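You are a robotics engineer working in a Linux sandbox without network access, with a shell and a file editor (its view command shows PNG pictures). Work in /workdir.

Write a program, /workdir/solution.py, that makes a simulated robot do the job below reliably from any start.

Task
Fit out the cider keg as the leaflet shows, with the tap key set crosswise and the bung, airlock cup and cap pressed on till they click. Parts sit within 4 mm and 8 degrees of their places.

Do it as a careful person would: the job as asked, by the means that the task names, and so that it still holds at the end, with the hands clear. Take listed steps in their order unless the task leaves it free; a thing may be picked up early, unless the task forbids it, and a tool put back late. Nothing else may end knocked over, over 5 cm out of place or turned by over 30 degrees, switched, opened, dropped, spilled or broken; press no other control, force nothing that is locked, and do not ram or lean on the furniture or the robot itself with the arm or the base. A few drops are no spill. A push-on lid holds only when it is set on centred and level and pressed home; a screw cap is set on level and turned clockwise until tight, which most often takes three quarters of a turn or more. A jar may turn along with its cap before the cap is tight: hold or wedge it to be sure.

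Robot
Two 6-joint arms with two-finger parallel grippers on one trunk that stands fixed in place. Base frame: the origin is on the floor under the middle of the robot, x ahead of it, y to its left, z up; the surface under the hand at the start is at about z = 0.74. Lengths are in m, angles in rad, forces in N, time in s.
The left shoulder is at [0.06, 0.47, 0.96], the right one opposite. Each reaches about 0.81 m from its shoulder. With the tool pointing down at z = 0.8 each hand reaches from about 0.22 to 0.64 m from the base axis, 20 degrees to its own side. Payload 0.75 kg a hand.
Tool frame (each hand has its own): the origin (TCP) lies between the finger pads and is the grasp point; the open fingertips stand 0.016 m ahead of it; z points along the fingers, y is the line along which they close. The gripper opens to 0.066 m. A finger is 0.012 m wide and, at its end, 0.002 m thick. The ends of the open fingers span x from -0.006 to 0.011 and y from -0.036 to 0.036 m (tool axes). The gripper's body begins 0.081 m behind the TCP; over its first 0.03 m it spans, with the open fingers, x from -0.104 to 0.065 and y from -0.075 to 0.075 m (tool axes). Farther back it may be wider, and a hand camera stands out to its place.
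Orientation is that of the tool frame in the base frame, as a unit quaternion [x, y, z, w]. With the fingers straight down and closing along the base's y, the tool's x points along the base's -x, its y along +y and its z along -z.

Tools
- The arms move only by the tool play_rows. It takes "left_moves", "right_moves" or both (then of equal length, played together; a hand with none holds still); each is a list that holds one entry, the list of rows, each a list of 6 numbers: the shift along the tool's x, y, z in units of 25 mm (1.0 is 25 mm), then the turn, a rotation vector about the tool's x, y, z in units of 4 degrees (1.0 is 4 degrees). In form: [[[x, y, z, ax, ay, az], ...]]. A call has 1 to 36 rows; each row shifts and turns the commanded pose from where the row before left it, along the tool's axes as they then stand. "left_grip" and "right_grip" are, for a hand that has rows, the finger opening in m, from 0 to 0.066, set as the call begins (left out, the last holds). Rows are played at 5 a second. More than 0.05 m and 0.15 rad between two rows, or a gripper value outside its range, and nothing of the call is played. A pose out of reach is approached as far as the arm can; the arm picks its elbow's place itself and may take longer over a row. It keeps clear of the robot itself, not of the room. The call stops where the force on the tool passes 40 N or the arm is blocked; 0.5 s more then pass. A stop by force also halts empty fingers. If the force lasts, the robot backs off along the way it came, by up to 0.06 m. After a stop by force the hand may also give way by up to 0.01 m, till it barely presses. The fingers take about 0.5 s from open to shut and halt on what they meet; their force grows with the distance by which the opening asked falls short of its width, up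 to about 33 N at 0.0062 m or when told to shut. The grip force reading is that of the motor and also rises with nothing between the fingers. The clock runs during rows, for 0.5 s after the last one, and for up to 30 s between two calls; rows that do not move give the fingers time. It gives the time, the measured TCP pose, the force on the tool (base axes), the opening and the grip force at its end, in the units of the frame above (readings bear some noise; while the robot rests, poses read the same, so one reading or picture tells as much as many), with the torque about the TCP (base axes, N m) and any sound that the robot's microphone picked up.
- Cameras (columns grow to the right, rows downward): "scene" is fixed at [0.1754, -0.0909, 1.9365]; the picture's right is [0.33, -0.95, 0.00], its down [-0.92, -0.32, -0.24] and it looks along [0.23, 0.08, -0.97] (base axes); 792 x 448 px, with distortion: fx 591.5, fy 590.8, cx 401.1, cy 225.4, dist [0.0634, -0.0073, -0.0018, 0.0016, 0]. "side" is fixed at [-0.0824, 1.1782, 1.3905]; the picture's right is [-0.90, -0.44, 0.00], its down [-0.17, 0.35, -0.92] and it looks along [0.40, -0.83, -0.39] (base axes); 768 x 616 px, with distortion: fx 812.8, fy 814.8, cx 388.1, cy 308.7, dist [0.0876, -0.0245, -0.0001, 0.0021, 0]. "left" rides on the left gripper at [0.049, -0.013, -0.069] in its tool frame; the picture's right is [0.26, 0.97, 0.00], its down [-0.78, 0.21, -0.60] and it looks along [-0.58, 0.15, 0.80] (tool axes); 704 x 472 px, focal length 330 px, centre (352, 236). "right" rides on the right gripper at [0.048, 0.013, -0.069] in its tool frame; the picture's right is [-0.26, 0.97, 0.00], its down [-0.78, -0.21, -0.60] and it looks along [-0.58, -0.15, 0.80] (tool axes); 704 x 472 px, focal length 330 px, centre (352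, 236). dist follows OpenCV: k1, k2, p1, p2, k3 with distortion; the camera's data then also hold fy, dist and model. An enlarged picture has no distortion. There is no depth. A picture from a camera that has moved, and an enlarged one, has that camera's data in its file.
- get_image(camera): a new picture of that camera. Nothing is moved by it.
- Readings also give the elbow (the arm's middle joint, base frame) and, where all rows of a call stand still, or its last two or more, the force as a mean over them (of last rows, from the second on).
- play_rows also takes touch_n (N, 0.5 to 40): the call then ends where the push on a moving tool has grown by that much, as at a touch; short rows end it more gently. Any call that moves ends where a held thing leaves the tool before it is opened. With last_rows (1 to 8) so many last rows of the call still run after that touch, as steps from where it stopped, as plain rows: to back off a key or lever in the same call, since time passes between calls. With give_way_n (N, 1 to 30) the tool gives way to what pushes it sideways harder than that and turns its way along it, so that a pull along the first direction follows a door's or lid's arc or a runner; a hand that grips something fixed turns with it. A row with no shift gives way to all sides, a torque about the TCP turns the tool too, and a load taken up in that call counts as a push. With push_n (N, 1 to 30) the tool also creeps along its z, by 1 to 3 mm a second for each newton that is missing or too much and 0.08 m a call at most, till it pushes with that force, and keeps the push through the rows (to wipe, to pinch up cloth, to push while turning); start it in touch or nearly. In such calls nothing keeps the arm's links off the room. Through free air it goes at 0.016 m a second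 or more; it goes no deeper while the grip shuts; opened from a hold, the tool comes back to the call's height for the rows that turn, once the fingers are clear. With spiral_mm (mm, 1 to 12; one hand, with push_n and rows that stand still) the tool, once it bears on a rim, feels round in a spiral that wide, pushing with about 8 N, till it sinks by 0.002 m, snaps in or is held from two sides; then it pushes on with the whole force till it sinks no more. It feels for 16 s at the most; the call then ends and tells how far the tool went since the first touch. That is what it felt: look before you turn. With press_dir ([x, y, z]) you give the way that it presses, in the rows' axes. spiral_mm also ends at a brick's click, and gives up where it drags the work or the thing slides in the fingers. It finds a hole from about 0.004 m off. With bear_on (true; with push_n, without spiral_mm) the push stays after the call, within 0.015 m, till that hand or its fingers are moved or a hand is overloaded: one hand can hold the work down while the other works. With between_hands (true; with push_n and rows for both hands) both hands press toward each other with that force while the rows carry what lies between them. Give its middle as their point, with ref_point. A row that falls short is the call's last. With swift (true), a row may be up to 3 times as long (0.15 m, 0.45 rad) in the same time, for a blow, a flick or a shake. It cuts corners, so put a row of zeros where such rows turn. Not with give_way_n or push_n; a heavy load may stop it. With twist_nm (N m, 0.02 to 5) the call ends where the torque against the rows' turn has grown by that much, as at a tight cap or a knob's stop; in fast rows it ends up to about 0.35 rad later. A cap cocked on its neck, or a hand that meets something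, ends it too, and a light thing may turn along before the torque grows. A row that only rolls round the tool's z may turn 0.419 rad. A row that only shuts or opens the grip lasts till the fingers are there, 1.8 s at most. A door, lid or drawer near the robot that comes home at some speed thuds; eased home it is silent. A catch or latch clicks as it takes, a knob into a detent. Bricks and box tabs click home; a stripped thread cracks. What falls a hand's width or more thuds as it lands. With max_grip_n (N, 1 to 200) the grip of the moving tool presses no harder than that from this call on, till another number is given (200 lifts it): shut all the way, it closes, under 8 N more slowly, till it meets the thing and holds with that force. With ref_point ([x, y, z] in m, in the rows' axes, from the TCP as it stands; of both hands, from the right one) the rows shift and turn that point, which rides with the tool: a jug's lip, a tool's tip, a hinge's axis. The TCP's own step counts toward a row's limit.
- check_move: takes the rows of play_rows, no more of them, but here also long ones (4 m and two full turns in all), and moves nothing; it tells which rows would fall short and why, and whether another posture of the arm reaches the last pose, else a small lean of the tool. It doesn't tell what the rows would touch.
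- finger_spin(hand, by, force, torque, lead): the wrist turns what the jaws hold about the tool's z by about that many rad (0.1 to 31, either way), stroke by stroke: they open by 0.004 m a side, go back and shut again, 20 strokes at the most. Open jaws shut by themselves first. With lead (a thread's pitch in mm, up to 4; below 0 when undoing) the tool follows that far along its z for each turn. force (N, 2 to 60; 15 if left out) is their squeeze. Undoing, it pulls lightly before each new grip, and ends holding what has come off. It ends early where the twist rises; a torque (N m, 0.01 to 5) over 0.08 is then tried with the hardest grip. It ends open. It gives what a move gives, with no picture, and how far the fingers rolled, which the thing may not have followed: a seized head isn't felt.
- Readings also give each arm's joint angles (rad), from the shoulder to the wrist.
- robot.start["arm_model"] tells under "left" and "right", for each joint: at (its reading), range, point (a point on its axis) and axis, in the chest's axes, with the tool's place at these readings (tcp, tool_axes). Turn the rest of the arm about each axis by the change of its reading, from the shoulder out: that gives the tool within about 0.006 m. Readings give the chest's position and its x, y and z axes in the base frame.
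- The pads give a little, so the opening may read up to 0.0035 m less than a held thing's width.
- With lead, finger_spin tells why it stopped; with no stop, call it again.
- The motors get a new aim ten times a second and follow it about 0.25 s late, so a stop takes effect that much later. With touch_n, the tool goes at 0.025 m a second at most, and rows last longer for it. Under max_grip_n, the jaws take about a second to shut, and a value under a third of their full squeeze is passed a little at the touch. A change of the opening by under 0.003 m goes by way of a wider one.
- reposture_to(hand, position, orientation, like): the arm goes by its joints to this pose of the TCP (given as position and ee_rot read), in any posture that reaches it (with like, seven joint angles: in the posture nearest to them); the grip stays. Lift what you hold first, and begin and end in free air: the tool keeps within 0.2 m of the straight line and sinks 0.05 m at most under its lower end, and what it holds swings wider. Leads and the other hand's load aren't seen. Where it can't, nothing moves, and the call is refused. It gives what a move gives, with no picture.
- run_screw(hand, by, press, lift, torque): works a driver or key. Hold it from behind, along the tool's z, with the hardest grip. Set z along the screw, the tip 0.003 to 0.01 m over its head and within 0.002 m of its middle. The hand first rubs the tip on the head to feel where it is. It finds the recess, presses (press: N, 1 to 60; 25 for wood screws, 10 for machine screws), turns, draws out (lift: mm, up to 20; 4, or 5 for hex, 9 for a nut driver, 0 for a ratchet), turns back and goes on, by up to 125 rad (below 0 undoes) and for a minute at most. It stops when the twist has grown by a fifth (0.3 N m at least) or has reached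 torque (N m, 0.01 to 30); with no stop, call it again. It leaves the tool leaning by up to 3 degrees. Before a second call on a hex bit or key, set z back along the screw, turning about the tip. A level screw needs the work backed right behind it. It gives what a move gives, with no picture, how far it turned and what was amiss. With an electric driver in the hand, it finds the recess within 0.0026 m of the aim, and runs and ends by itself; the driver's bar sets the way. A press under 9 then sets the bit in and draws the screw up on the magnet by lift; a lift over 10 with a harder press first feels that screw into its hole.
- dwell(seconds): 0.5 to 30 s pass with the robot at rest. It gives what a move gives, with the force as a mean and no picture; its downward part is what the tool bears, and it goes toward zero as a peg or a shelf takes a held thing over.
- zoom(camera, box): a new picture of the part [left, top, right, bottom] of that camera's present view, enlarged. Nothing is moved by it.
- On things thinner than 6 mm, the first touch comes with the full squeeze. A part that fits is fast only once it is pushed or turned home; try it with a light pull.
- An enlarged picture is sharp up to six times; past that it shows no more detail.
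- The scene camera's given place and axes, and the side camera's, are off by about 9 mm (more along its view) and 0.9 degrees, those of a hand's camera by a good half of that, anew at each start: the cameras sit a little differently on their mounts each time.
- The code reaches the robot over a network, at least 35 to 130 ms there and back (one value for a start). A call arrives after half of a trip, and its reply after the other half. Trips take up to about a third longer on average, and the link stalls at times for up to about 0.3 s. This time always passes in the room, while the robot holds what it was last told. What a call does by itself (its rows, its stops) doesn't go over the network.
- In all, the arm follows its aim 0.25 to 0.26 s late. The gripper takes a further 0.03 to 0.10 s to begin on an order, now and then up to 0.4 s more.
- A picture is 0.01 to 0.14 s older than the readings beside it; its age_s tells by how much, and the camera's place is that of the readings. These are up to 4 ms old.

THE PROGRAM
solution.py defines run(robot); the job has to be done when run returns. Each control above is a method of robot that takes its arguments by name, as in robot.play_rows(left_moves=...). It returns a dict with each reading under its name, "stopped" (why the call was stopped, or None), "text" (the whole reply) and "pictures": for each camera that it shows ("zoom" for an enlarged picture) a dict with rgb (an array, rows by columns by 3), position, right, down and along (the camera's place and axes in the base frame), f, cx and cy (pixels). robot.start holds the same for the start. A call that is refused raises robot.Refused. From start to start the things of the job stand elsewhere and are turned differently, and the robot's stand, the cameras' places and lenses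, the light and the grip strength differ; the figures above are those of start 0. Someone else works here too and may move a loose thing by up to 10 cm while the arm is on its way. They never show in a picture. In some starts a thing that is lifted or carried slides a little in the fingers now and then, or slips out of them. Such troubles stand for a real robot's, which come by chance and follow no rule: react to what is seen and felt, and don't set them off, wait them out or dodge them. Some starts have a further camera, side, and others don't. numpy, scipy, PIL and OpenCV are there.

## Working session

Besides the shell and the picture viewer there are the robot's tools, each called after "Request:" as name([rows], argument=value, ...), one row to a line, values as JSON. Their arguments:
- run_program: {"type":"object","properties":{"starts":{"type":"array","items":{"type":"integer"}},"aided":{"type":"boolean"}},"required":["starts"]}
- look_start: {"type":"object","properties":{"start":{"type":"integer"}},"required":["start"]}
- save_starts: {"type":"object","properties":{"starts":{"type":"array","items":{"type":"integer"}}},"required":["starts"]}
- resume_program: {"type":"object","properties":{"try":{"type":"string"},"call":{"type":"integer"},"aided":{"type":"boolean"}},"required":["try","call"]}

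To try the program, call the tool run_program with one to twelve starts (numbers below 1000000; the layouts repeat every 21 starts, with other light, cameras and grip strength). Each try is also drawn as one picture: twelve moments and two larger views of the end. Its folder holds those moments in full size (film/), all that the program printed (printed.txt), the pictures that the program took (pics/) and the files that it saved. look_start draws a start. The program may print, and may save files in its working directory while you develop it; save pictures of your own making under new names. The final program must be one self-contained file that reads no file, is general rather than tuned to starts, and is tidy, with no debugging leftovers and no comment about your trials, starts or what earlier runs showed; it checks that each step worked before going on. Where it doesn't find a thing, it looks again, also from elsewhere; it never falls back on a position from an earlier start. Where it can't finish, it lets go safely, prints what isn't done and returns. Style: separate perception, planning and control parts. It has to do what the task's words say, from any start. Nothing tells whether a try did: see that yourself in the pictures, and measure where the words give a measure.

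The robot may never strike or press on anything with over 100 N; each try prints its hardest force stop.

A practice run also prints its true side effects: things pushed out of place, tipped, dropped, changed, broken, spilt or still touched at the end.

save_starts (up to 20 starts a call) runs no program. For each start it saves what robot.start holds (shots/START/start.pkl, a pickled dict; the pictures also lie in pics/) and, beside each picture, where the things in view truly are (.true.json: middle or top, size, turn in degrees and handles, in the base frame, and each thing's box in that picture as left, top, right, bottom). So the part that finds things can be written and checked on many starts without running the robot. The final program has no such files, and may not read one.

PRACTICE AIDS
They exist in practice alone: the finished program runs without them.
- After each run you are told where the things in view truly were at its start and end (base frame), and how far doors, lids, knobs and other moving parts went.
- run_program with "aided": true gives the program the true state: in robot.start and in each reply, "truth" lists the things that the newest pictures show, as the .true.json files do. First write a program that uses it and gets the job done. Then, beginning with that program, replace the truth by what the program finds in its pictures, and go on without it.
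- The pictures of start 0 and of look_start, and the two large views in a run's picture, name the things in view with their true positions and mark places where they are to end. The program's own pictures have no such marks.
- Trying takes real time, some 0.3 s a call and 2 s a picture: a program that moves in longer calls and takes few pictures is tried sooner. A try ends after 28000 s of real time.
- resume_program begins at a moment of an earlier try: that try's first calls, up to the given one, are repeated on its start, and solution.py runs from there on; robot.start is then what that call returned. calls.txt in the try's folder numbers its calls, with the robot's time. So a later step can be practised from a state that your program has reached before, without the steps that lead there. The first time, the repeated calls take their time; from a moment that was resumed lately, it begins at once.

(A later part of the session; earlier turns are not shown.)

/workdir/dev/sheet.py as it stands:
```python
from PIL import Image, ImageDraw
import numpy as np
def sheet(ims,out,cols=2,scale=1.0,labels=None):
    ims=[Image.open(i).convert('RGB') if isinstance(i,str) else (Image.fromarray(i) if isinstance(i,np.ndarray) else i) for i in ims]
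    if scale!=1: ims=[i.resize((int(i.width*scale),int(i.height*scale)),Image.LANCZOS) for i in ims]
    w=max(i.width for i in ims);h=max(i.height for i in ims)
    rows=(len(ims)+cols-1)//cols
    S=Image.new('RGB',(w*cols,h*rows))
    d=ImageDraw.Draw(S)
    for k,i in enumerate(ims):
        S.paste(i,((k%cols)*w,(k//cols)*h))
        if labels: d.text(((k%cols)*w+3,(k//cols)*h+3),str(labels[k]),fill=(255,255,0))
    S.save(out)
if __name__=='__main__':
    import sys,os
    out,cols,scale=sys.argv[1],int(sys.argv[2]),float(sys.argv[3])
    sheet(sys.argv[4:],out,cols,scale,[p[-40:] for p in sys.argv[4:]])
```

```bash
cd /workdir; cat src/f_plan.py; cat dev/dbg.py dev/fake.py dev/base.py; cat /tmp/a.py
```

```text
# ======================================================================================
# Planning: grips, hand-overs, viewpoints and paths
# ======================================================================================

class Seat:
    """Where a part belongs: on which thing, at which pose, and how far it slides in."""

    def __init__(self, base, position, depth, turn=0, clicks=False, fall=0):
        self.base, self.depth, self.clicks, self.fall = base, depth * MM, clicks, fall * MM
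        self.frame = pose(np.array(position) * MM, rot_about(2, turn * DEG))


SEATS = {"key": Seat("keg", (141.7, 0, 53), 24, turn=90),
         "thermometer": Seat("keg", (-51.8, 0, 123), 60),
         "bung": Seat("keg", (0, 0, 161.1), 18, clicks=True),
         "cup": Seat("bung", (0, 0, 5), 25, clicks=True),
         "bell": Seat("cup", (0, 0, 36), 43, fall=5),
         "cap": Seat("cup", (0, 0, 63), 8, clicks=True)}

PAD = np.array([3.4, 0, 8]) * MM
WIDEST = 66 * MM


class Grip:
    """A way to hold a part: the tool's pose in the part's frame, and the width it closes on.

    pitch is the angle from the part's downward axis to the fingers; above zero the hand's
    camera faces the part's lower end.
    """

    def __init__(self, point, width, pitch, turn=0, cost=0.0, fits=True):
        axes = leaning(turn * DEG, pitch * DEG)
        self.frame, self.width = pose(np.array(point) * MM - axes @ PAD, axes), width * MM
        self.fits = fits and 0 <= pitch <= 80
        self.cost = cost + (0.5 * ((pitch - 30) / 30) ** 2 if self.fits else 1.0)

    def opening(self, room):
        return min(self.width + 2 * room, WIDEST)


def grips_at(point, width, pitches, **more):
    return [Grip(point, width, pitch, **more) for pitch in pitches]


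FROM_ABOVE = [0, 15, 30, 40, 50, 60, 70, 80, -20, -45, -70]
FROM_BELOW = [90, 115, 135, 155, 180, -155, -135, -115, -90]
GRIPS = {"key": [*grips_at((0, 0, 40), 10, FROM_ABOVE), *grips_at((0, 0, 40.5), 44, FROM_ABOVE, turn=90, cost=0.4),
                 *grips_at((-15, 0, 40.5), 10, FROM_ABOVE[1:8] + [90], cost=0.8),
                 *grips_at((15, 0, 40.5), 10, [-30, -50, -70, -90], cost=0.8),
                 *grips_at((0, 0, 11), 14, FROM_BELOW, fits=False),
                 *grips_at((0, 0, 11), 14, FROM_BELOW, turn=90, fits=False)],
         "thermometer": [*grips_at((0, 0, 70), 40, FROM_ABOVE), *grips_at((0, 0, 25), 6, FROM_BELOW, fits=False),
                         *grips_at((0, 0, 48), 6, [90, -90, 115, -115], fits=False)],
         "bung": [*grips_at((0, 0, 29.5), 36, FROM_ABOVE), *grips_at((0, 0, 8), 26, FROM_BELOW, fits=False)],
         "cup": [*grips_at((0, 0, 58), 36, FROM_ABOVE), *grips_at((0, 0, 34), 36, FROM_BELOW, fits=False)],
         "bell": [*grips_at((0, 0, 41), 22, FROM_ABOVE), *grips_at((0, 0, 10), 22, FROM_BELOW, fits=False)],
         "cap": [*grips_at((0, 0, 17), 42, FROM_ABOVE), *grips_at((0, 0, 8), 42, FROM_BELOW, fits=False)]}

FIXTURES = Shape(box((-300, 1000), (-700, 700), (640, 740)), box((-300, 170), (-650, 650), (700, 765)),
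                 *(box((-25, 145), (y - 85, y + 85), (740, 930), rounding=60) for y in (470, -470)))
ROOMS = (11 * MM, 4.5 * MM)
STAND_OFF, LIFT = 55 * MM, 45 * MM
LEAST_CLEARANCE, EASY_CLEARANCE = 1.0 * MM, 14 * MM
HAND_OVER_COST = 6.0


def other(side):
    return "right" if side == "left" else "left"


def spins(name, step=10):
    """The turns about its axis that leave a part looking the same."""
    return pose(rotation=rot_about(2, np.arange(0, 360, 180 if name == "key" else step) * DEG))


def backed(tool, by):
    return shifted(tool, -by * tool[..., :3, 2])


def outline(name):
    """A part as small balls in its own frame."""
    points = np.vstack([SHAPES[name].edges(np.array(eye), 7 * MM)[0] for eye in ((1.0, 0, 0), (0, 1.0, 0))])
    return np.c_[np.unique(points.round(4), axis=0), np.full(len(np.unique(points.round(4), axis=0)), 0.5 * MM)]


def gap(centres, radii, obstacles):
    """For each set of balls, the least distance to the obstacles (shape, pose), up to 60 mm."""
    least = np.full(centres.shape[:-2], 60 * MM)
    for shape, frame in obstacles:
        near = np.linalg.norm(centres - apply(frame, shape.middle), axis=-1) < shape.radius + radii + least[..., None]
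        distance = np.full(near.shape, np.inf)
        distance[near] = shape.distance(apply(inverse(frame), centres[near]), 0.1)
        least = np.minimum(least, (distance - radii).min(-1))
    return least


def padded(balls):
    """The radii of balls on the hand, grown with their distance from the fingertips."""
    return balls[:, 3] + 0.035 * np.maximum(np.linalg.norm(balls[:, :3], axis=1) - 25 * MM, 0)


def tightness(clearance):
    return np.where(clearance > LEAST_CLEARANCE, 1.5 * np.maximum(1 - clearance / EASY_CLEARANCE, 0) ** 2, np.inf)


def hands_apart(taker, taken_opening, giver, held_opening):
    """The cost of the taker's tool coming to its poses beside the giver's, and of the giver leaving."""
    balls, costs = hand_balls(round(taken_opening / MM)), []
    relative = inverse(giver) @ taker
    for opening, frames in ((held_opening, (relative, backed(relative, 25 * MM))),
                            (held_opening + 2 * ROOMS[1], (relative, shifted(relative, 20 * MM * UP)))):
        centres = apply(np.stack(frames), balls[:, :3])
        costs.append(gap(centres, padded(balls), [(hand_shape(round(opening / MM)), np.eye(4))]).min(0))
    return 2 * tightness(np.minimum(*costs) - 1.5 * MM)


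@functools.lru_cache(None)
def hand_over_costs(name):
    """What it costs to pass a part from each grip (rows) to each grip (columns)."""
    grips, turns = GRIPS[name], spins(name, 45)
    return np.array([[hands_apart(turns @ taker.frame, taker.opening(ROOMS[0]), giver.frame, giver.width).min()
                      for taker in grips] for giver in grips]) + HAND_OVER_COST


class Choice:
    """One way of doing a thing with one hand."""

    def __init__(self, cost, side=None, grip=None, frame=None, opening=None):
        self.cost, self.side, self.grip, self.frame, self.opening = cost, side, grip, frame, opening


class Planner:
    """Chooses poses and paths from the belief. All joint angles here are the true ones."""

    def __init__(self, belief):
        self.belief, self.arms = belief, belief.arms
        self.random = np.random.default_rng(0)

    def posture(self, side):
        return self.belief.joints[side] + self.belief.value[side]

    def load(self, side):
        return next((name for name in PARTS if name in self.belief and self.belief.parent[name] == side), None)

    def obstacles(self, *but):
        return [(FIXTURES, np.eye(4)), *self.belief.things(*but)]

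    def clearance(self, side, joints, opening, obstacles, load=None):
        """How far the arm, with a load (name, pose in the hand), stays from the obstacles."""
        balls = hand_balls(round(opening / MM))
        if load is not None:
            points = outline(load[0])
            balls = np.vstack([balls, np.c_[apply(load[1], points[:, :3]), points[:, 3]]])
        elbow, wrist, tool, _ = self.arms[side].chain(joints)
        forearm = wrist[..., None, :] + np.linspace(0.15, 1, 6)[:, None] * (elbow - wrist)[..., None, :]
        return gap(np.concatenate([apply(tool, balls[:, :3]), forearm], -2), np.r_[padded(balls), [42 * MM] * 6],
                   obstacles)

    def strain(self, side, tools):
        """The joints for sequences of poses (steps, ..., 4, 4) and how awkward each sequence is."""
        arm = self.arms[side]
        joints = arm.joints(tools)
        ease = arm.ease(joints).min(0)
        smooth = np.nan_to_num(np.abs(np.diff(joints, axis=0)).max((0, -1), initial=0), nan=9) < 1.0
        twist = np.nan_to_num(0.1 * joints[0, ..., 3] ** 2 + 0.03 * joints[0, ..., 5] ** 2)
        return joints, np.where((ease > 0.1) & smooth, twist + 2 * np.maximum(1 - ease / 0.5, 0) ** 2, np.inf)

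    def rate(self, side, tools, width, obstacles, lifted=None, load=None):
        """The cost and the finger opening for reaching each tool pose along its z.

        lifted: where the tool goes with the load; only the shut hand has to fit there.
        """
        steps = [tools, backed(tools, 0.35 * STAND_OFF), backed(tools, STAND_OFF)]
        joints, cost = self.strain(side, np.stack(steps[::-1] + [tools] + (lifted or [])))
        some, opening = np.isfinite(cost), np.zeros(len(tools))
        if not some.any():
            return cost, opening
        options = [min(width + 2 * room, WIDEST) for room in ROOMS]
        tight = np.array([tightness(self.clearance(side, joints[:3, some], option, obstacles).min(0)) + 0.5 * rank
                          for rank, option in enumerate(options)])
        cost[some] += tight.min(0)
        opening[some] = np.array(options)[tight.argmin(0)]
        some = np.isfinite(cost)
        if lifted and some.any():
            others = [thing for thing in obstacles if thing[0] is not SHAPES[load]]
            cost[some] += 0.5 * tightness(self.clearance(side, joints[4:, some], width, others).min(0))
        return cost, opening

    def best_spin(self, side, name, part, frame, width, obstacles, rise, grip=None):
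        """The best turn of a grip (the tool's pose in the part's frame) about a part's axis."""
        frames = spins(name) @ frame
        tools = part @ frames
        lifted = [shifted(tools, rise * share) for share in (0.4, 1)]
        cost, opening = self.rate(side, tools, width, [*obstacles, (SHAPES[name], part)], lifted, name)
        best = cost.argmin()
        return Choice(cost[best], side, grip, frames[best], opening[best])

    def fitting(self, side, name, frame, width):
        """How a hand that holds the part by this grip best sets it into its seat."""
        seat = SEATS[name]
        part = shifted(self.belief[seat.base] @ seat.frame, seat.fall * UP)
        return self.best_spin(side, name, part, frame, width, self.obstacles(name), (seat.depth + 15 * MM) * UP)

    def prospects(self, name, hand_overs):
        """For each hand and grip, the cost of fitting the part with at most so many hand-overs."""
        own = np.array([grip.cost for grip in GRIPS[name]])
        costs = {side: own + [self.fitting(side, name, grip.frame, grip.width).cost if grip.fits else np.inf
                              for grip in GRIPS[name]] for side in SIDES}
        for _ in range(hand_overs):
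            costs = {side: np.minimum(costs[side], own + (hand_over_costs(name) + costs[other(side)]).min(1))
                     for side in SIDES}
        return costs

    def picking(self, name):
        """The hand and grip to take a part with, so that it can be fitted afterwards."""
        part, obstacles, best = self.belief[name], self.obstacles(name), Choice(np.inf)
        rise = (LIFT + (SEATS[name].depth if self.belief.parent[name] else 0)) * UP
        for hand_overs in (0, 2):
            for side, costs in self.prospects(name, hand_overs).items():
                for grip, cost in sorted(zip(GRIPS[name], costs), key=lambda pair: pair[1]):
                    if cost < best.cost:
                        choice = self.best_spin(side, name, part, grip.frame, grip.width, obstacles, rise, grip)
                        choice.cost += cost
                        best = min(best, choice, key=lambda option: option.cost)
            if best.cost < HAND_OVER_COST + 2:
                break
        return best

    def meeting(self, name, giver, width):
        """Where the giver holds a part out, and how the other hand takes it: (tool pose, choice)."""
        taker, held = other(giver), self.belief.value[name]
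        options = []
        for grip, cost in zip(GRIPS[name], self.prospects(name, 1)[taker]):
            if np.isfinite(cost):
                frames = spins(name, 15) @ grip.frame
                costs = cost + hands_apart(frames, grip.opening(ROOMS[0]), inverse(held), width)
                options += [Choice(c, taker, grip, f, grip.opening(ROOMS[0])) for c, f in zip(costs, frames) if c < np.inf]
        options = sorted(options, key=lambda option: option.cost)[:40]
        if not options:
            return None, None
        count, draw = 6000, self.random.uniform
        drawn = self.random.integers(len(options), size=count)
        axes = leaning(draw(-1.2, 1.2, count) - SIDES[giver] * 1.3, draw(0, 1.9, count))
        offers = pose(draw((0.26, -0.14, 1.0), (0.46, 0.14, 1.2), (count, 3)), axes @ rot_about(2, draw(-3, 3, count)))
        takes = offers @ held @ np.array([option.frame for option in options])[drawn]
        give_joints, give_cost = self.strain(giver, np.stack([offers, backed(offers, STAND_OFF)]))
        take_joints, take_cost = self.strain(taker, np.stack([takes, backed(takes, 1.5 * STAND_OFF)]))
        skyward = (takes @ self.belief.value[taker + " camera"])[:, 2, 2]
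        costs = give_cost + take_cost + np.array([option.cost for option in options])[drawn] + np.maximum(skyward + 0.6, 0)
        obstacles = self.obstacles(name)
        for i in np.argsort(costs)[:60]:
            choice, links = options[drawn[i]], self.arms[giver].body(give_joints[0, i], width)[1:]
            if np.isfinite(costs[i]) and min(
                    self.clearance(giver, give_joints[:, i], WIDEST, obstacles, (name, held)).min(),
                    self.clearance(taker, take_joints[:, i], WIDEST, obstacles + links).min()) > 25 * MM:
                return offers[i], choice
        return None, None

    def viewpoints(self, side, point, distances, count, least):
        """Postures, unlike each other, from which a hand's camera sees the point past its fingers."""
        tries, draw = 1500, self.random.uniform
        toward = point - self.arms[side].shoulder
        axes = leaning(np.arctan2(toward[1], toward[0]) + draw(-1.1, 1.1, tries), draw(-0.3, 0.9, tries))
        axes = axes @ rot_about(2, draw(-0.6, 0.6, tries))
        ahead = self.belief.value[side + " camera"][:3, 3] + np.outer(
            draw(*distances, tries), unit(np.array([-0.3, 0.12 * SIDES[side], 0.95])))
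        joints, cost = self.strain(side, pose(point - (axes @ ahead[..., None])[..., 0], axes)[None])
        joints = joints[0][np.argsort(cost)[:min(150, np.sum(cost < 1.2))]]
        joints = joints[self.clearance(side, joints, WIDEST, self.surroundings(side)) > least]
        chosen = list(joints[:1])
        while 0 < len(chosen) < min(count, len(joints)):
            chosen.append(joints[np.linalg.norm(joints[:, None] - chosen, axis=2).min(1).argmax()])
        return chosen

    def surroundings(self, side):
        return self.obstacles(self.load(side)) + self.belief.body(other(side))

    def path(self, side, goal, opening, wanted):
        """Joint waypoints to the goal that keep about the wanted clearance, or None."""
        start, obstacles, load = self.posture(side), self.surroundings(side), self.load(side)
        load = load and (load, self.belief.value[load])
        arm = self.arms[side]
        ends = self.clearance(side, np.array([start, goal]), opening, obstacles, load)
        low, high = arm.limits[:, 0] + 0.1, arm.limits[:, 1] - 0.1

        def raised(joints, by):
            return np.clip(joints + by * np.array([0, -1, 0.25, 0, 0, 0]), low, high) if by else joints

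        lifts = sorted(itertools.product((0, 0.15, 0.35, 0.7), repeat=2), key=sum)
        routes = [[start, raised(start, a), raised(goal, b), goal] for a, b in lifts]
        for _ in range(60):
            vias = [raised(q + self.random.normal(0, 0.25, 6), self.random.uniform(0.1, 0.9)) for q in (start, goal)]
            routes.append([start, *np.where(np.arange(6) == 4, np.maximum(vias, 0.3), vias), goal])
        for share in (1, 0.4):
            for route in routes:
                joints = np.vstack([np.linspace(a, b, 2 + int(np.abs(b - a).max() / 0.03)) for a, b in zip(route, route[1:])])
                steps = np.linalg.norm(np.diff(arm.tool(joints)[:, :3, 3], axis=0), axis=1)
                gone = np.r_[0, np.cumsum(steps)]
                need = np.minimum(np.minimum(ends[0] - 2 * MM + 0.15 * share * gone,
                                             ends[1] - 2 * MM + 0.15 * share * (gone[-1] - gone)), share * wanted)
                if all((self.clearance(side, joints[part], opening, obstacles, load) >= need[part]).all()
                       for part in (slice(None, None, 5), slice(None))):
                    return joints
        return None
import sys,pickle,glob,time,json
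sys.path.insert(0,'/workdir/dev')
from sheet import sheet
for f in sorted(glob.glob('/workdir/src/*.py')): exec(compile(open(f).read(),f,'exec'),globals())
np.set_printoptions(precision=2,suppress=True,linewidth=200)
def draw(view,items,scale=1,gamma=0.8):
    im=(255*(np.clip(view.rgb,0,255)/255.)**gamma).astype(np.uint8)
    if scale!=1: im=cv2.resize(im,None,fx=scale,fy=scale,interpolation=cv2.INTER_CUBIC)
    for shape,frame,covers,col in items:
        px=view.pixel_size(apply(frame,shape.middle))
        P,_=visible_edges(view,shape,frame,covers,max(4*px/scale,0.0004))
        for u in (view.project(apply(frame,P))+.5)*scale-.5: cv2.circle(im,tuple(int(round(x*16)) for x in u),12,col,-1,cv2.LINE_AA,4)
    return im
def tool_of(r,h): return pose(r[h+'_position'],Rotation.from_quat(r[h+'_ee_rot']).as_matrix())
def keg_true(t):
    a=t['yaw']*DEG; c=np.array(t['centre'])-0.02725*np.array([np.cos(a),np.sin(a),0]); c[2]=0.74
    return pose(c,rot_about(2,a))
NAMES={'keg':'oak keg','key':'tap key','thermometer':'dial thermometer','bell':'airlock bell','bung':'bored bung','cup':'airlock cup','cap':'airlock cap','low block':'low fitting block','tall block':'tall fitting block','leaflet':'leaflet'}
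def true_pose(n,t):
    if n=='keg': return keg_true(t)
    R=rot_about(2,t['yaw']*DEG)@rot_about(0,t.get('tilt',0)*DEG)
    return pose(np.array(t['centre'])-R@SHAPES[n].middle,R)
def scene_data(s): return pickle.load(open(glob.glob(f'/workdir/runs/0[01][09]_start{s}/data.pkl')[0],'rb'))
def crop(view,T,shape,half=0.05,size=200,items=None):
    a,_=view.aimed(apply(T,shape.middle),half,2*half/size); return draw(a,items if items is not None else [(shape,T,[],(0,255,0))],1)
class FakeScene:
    def __init__(s,n):
        s.D=scene_data(n); s.start=pickle.load(open(f'/workdir/shots/{n}/start.pkl','rb')); o=s.D['out']
        s.src=sorted([o['one'],*o['tiles'],*[v for k,v in o.items() if k not in('one','tiles','full')]],key=lambda p:p['f']); s.n=0
    def zoom(s,camera,box):
        s.n+=1; one=s.src[0]; H,W=one['rgb'].shape[:2]; m=W/(box[2]-box[0])
        p=dict(one,f=one['f']*m,cx=(one['cx']-box[0])*m,cy=(one['cy']-box[1])*m); out=np.zeros((H,W,3),np.float32); v=View.of(p)
        pts=v.eye+v.rays(np.indices((W,H)).T)
        for q in s.src:
            w=View.of(q); u=w.project(pts); ok=w.contains(u,-1); out[ok]=w.sample(u)[ok]
        p['rgb']=out.astype(np.uint8); return dict(pictures=dict(zoom=p))
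def fake_world(n):
    R=FakeScene(n); arms={h:Kinematics(h,R.start) for h in SIDES}; B=Belief(arms)
    for h in SIDES: B.joints[h]=np.array(R.start[h+'_joint angles'])[MOVING_JOINTS]; B.opening[h]=0.066
    S=Sight(R,B)
    for h in SIDES: B.joints[h]=np.array(R.D['r'][h+'_joint angles'])[MOVING_JOINTS]
    return R,B,S
def solved_world(n):
    import os
    R,B,S=fake_world(n); f=f'/tmp/world{n}.pkl'
    if not os.path.exists(f):
        v=S.view('scene')
        for k in ('keg','leaflet','tall block','low block','bung','cap','bell','thermometer','cup'): S.search(v,k)
        T=true_pose('keg',R.D['truth']['oak keg']); off=np.r_[(T[:3,3]-B['keg'][:3,3])[:2],0]
        pickle.dump({k:shifted(B[k],off) for k in SHAPES if k in B},open(f,'wb'))
    for k,T in pickle.load(open(f,'rb')).items():
        t=R.D['truth'].get(NAMES[k])
        if t and k!='leaflet' and t['tilt'] in (0,180): T=true_pose(k,t)
        B.put(k,T,spread(MM,DEG))
    B.put('key',inverse(B['tall block'])@true_pose('key',R.D['truth']['tap key']),spread(MM,DEG),'tall block')
    return R,B,S
def gdesc(c):
    if c.grip is None: return 'NONE'
    G=c.grip.frame; p=G[:3,3]+G[:3,:3]@PAD; pitch=np.arctan2(-G[2,0],-G[2,2])/DEG
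    return '%s x%.0f z%.0f w%.0f p%.0f o%.0f c%.1f'%(c.side[0].upper(),p[0]*1e3,p[2]*1e3,c.grip.width*1e3,pitch,c.opening*1e3,c.cost)
import numpy as np, time, pickle
from scipy.spatial.transform import Rotation as Rot
np.set_printoptions(precision=4,suppress=True,linewidth=200)
def pose(p,R):
    T=np.eye(4); T[:3,:3]=R; T[:3,3]=p; return T
def rv(v): return Rot.from_rotvec(v).as_matrix()
def logR(R): return Rot.from_matrix(R).as_rotvec()
def tool_R(az,tilt,roll=0):
    """fingers lean by tilt from straight down toward azimuth az"""
    return rv([0,0,az])@rv([0,-tilt,0])@np.diag([-1.,1,-1])@rv([0,0,roll])
def read(r,h): return pose(r[h+'_position'],Rot.from_quat(r[h+'_ee_rot']).as_matrix())
def rows_to(A,B,step=0.03,turn=0.1):
    w=logR(A[:3,:3].T@B[:3,:3]); d=B[:3,3]-A[:3,3]
    n=max(1,int(np.ceil(max(np.linalg.norm(d)/step,np.linalg.norm(w)/turn))))
    out=[]
    for i in range(n):
        R=A[:3,:3]@rv(w*i/n)
        out.append([*(R.T@d/n/0.025),*(np.degrees(w/n)/4)])
    return [[float(x) for x in r] for r in out]
class Bot:
    def __init__(s,robot):
        s.robot=robot; s.r=robot.start; s.cmd={h:read(s.r,h) for h in('left','right')}; s.log=[]
    def go(s,h,T,grip=None,step=0.03,turn=0.1,pad=0,**kw):
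        rows=rows_to(s.cmd[h],T,step,turn)+[[0]*6]*pad
        for i in range(0,len(rows),36):
            a={h+'_moves':[rows[i:i+36]],**kw}
            if grip is not None: a[h+'_grip']=grip
            t=time.time()
            s.r=s.robot.play_rows(**a)
            s.dt=time.time()-t
        s.cmd[h]=T.copy()
        return s.r
    def err(s,h):
        M=read(s.r,h); C=s.cmd[h]
        return 'dp %s dr %s F %s'%(np.round((M[:3,3]-C[:3,3])*1000,1),np.round(np.degrees(logR(M[:3,:3]@C[:3,:3].T)),2),s.r[h+'_contact_force'])
SIDE={'left':1.,'right':-1.}
L1,L2,L3,BEND=0.30594,0.3,0.1997,np.arctan2(0.06,0.3)
def Ry(a): c,s=np.cos(a),np.sin(a); return np.array([[c,0,s],[0,1,0],[-s,0,c]])
def Rz(a): c,s=np.cos(a),np.sin(a); return np.array([[c,-s,0],[s,c,0],[0,0,1]])
def getq(r,h): q=np.array(r[h+'_joint angles']); return q[[0,1,3,4,5,6]]
def fk(h,q):
    m=-SIDE[h]; S=np.array([0.06,0.47*SIDE[h],0.96])
    R=Rz(m*q[0]); e=S+R@Ry(q[1]+BEND)[:,2]*L1
    R=R@Ry(q[1]+q[2]); w=e+R[:,2]*L2
    R=R@Rz(m*q[3])@Ry(q[4])@Rz(m*q[5])
    return pose(w+R[:,2]*L3,R)
def ik(h,T,flip=False):
    m=-SIDE[h]; S=np.array([0.06,0.47*SIDE[h],0.96])
    w=T[:3,3]-T[:3,2]*L3-S; az=np.arctan2(w[1],w[0]); d=np.linalg.norm(w)
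    if d>=L1+L2: return None
    a=np.arctan2(np.hypot(w[0],w[1]),w[2])-np.arccos((L1*L1+d*d-L2*L2)/(2*L1*d))
    el=np.pi-np.arccos((L1*L1+L2*L2-d*d)/(2*L1*L2))
    M=(Rz(az)@Ry(a+el)).T@T[:3,:3]
    s=-1 if flip else 1
    return np.array([m*az,a-BEND,el+BEND,m*np.arctan2(s*M[1,2],s*M[0,2]),s*np.arccos(np.clip(M[2,2],-1,1)),m*np.arctan2(s*M[2,1],-s*M[2,0])])
def proj(p,X):
    R=np.array([p['right'],p['down'],p['along']]); q=(np.atleast_2d(X)-p['position'])@R.T
    x=q[:,:2]/q[:,2:]
    if 'dist' in p:
        k1,k2,p1,p2,k3=p['dist']; r2=(x**2).sum(1); a,b=x.T; g=1+k1*r2+k2*r2**2+k3*r2**3
        x=np.c_[a*g+2*p1*a*b+p2*(r2+2*a*a),b*g+p1*(r2+2*b*b)+2*p2*a*b]
    return x*[p['f'],p.get('fy',p['f'])]+[p['cx'],p['cy']]
def rows_via(poses):
    out=[]
    for A,B in zip(poses[:-1],poses[1:]):
        out.append([float(x) for x in (*(A[:3,:3].T@(B[:3,3]-A[:3,3])/0.025),*(np.degrees(logR(A[:3,:3].T@B[:3,:3]))/4))])
    return out
def goq(s,h,q1,grip=None,pad=0):
    q0=ik(h,s.cmd[h]); n=1
    while True:
        P=[fk(h,q0+(q1-q0)*i/n) for i in range(n+1)]; rows=np.array(rows_via(P))
        if np.linalg.norm(rows[:,:3],axis=1).max()<1.6 and np.linalg.norm(rows[:,3:],axis=1).max()<1.9: break
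        n+=1
    rows=rows.tolist()+[[0]*6]*pad
    for i in range(0,len(rows),36):
        a={h+'_moves':[rows[i:i+36]]}
        if grip is not None: a[h+'_grip']=grip
        s.r=s.robot.play_rows(**a)
        if s.r['stopped']: print('STOP',s.r['stopped'])
    s.cmd[h]=P[-1]
    s.log.append(dict(h=h,q0=q0,qc=q1,q=getq(s.r,h),T=read(s.r,h),F=s.r[h+'_contact_force']))
    return s.r
Bot.goq=goq
exec(open('/workdir/dev/dbg.py').read()); exec(open('/workdir/dev/fake.py').read())
for s in eval(sys.argv[1]):
    R,B,S=solved_world(s); P=Planner(B); row=[]; t=time.time()
    for n in PARTS:
        c=P.picking(n); d=gdesc(c)
        if c.grip:
            while not (c.grip.fits and np.isfinite(P.fitting(c.side,n,c.frame,c.grip.width).cost)):
                B.put(n,inverse(c.frame),spread(MM,DEG),c.side); o,c=P.meeting(n,c.side,c.grip.width)
                if c is None: d+=' >NOMEET'; break
                d+=' >'+gdesc(c)
        row.append(n[:4]+' '+d)
        B.put(n,SEATS[n].frame,spread(MM,DEG),SEATS[n].base)
    print(s,'%.0fs'%(time.time()-t),' | '.join(row),flush=True)
```

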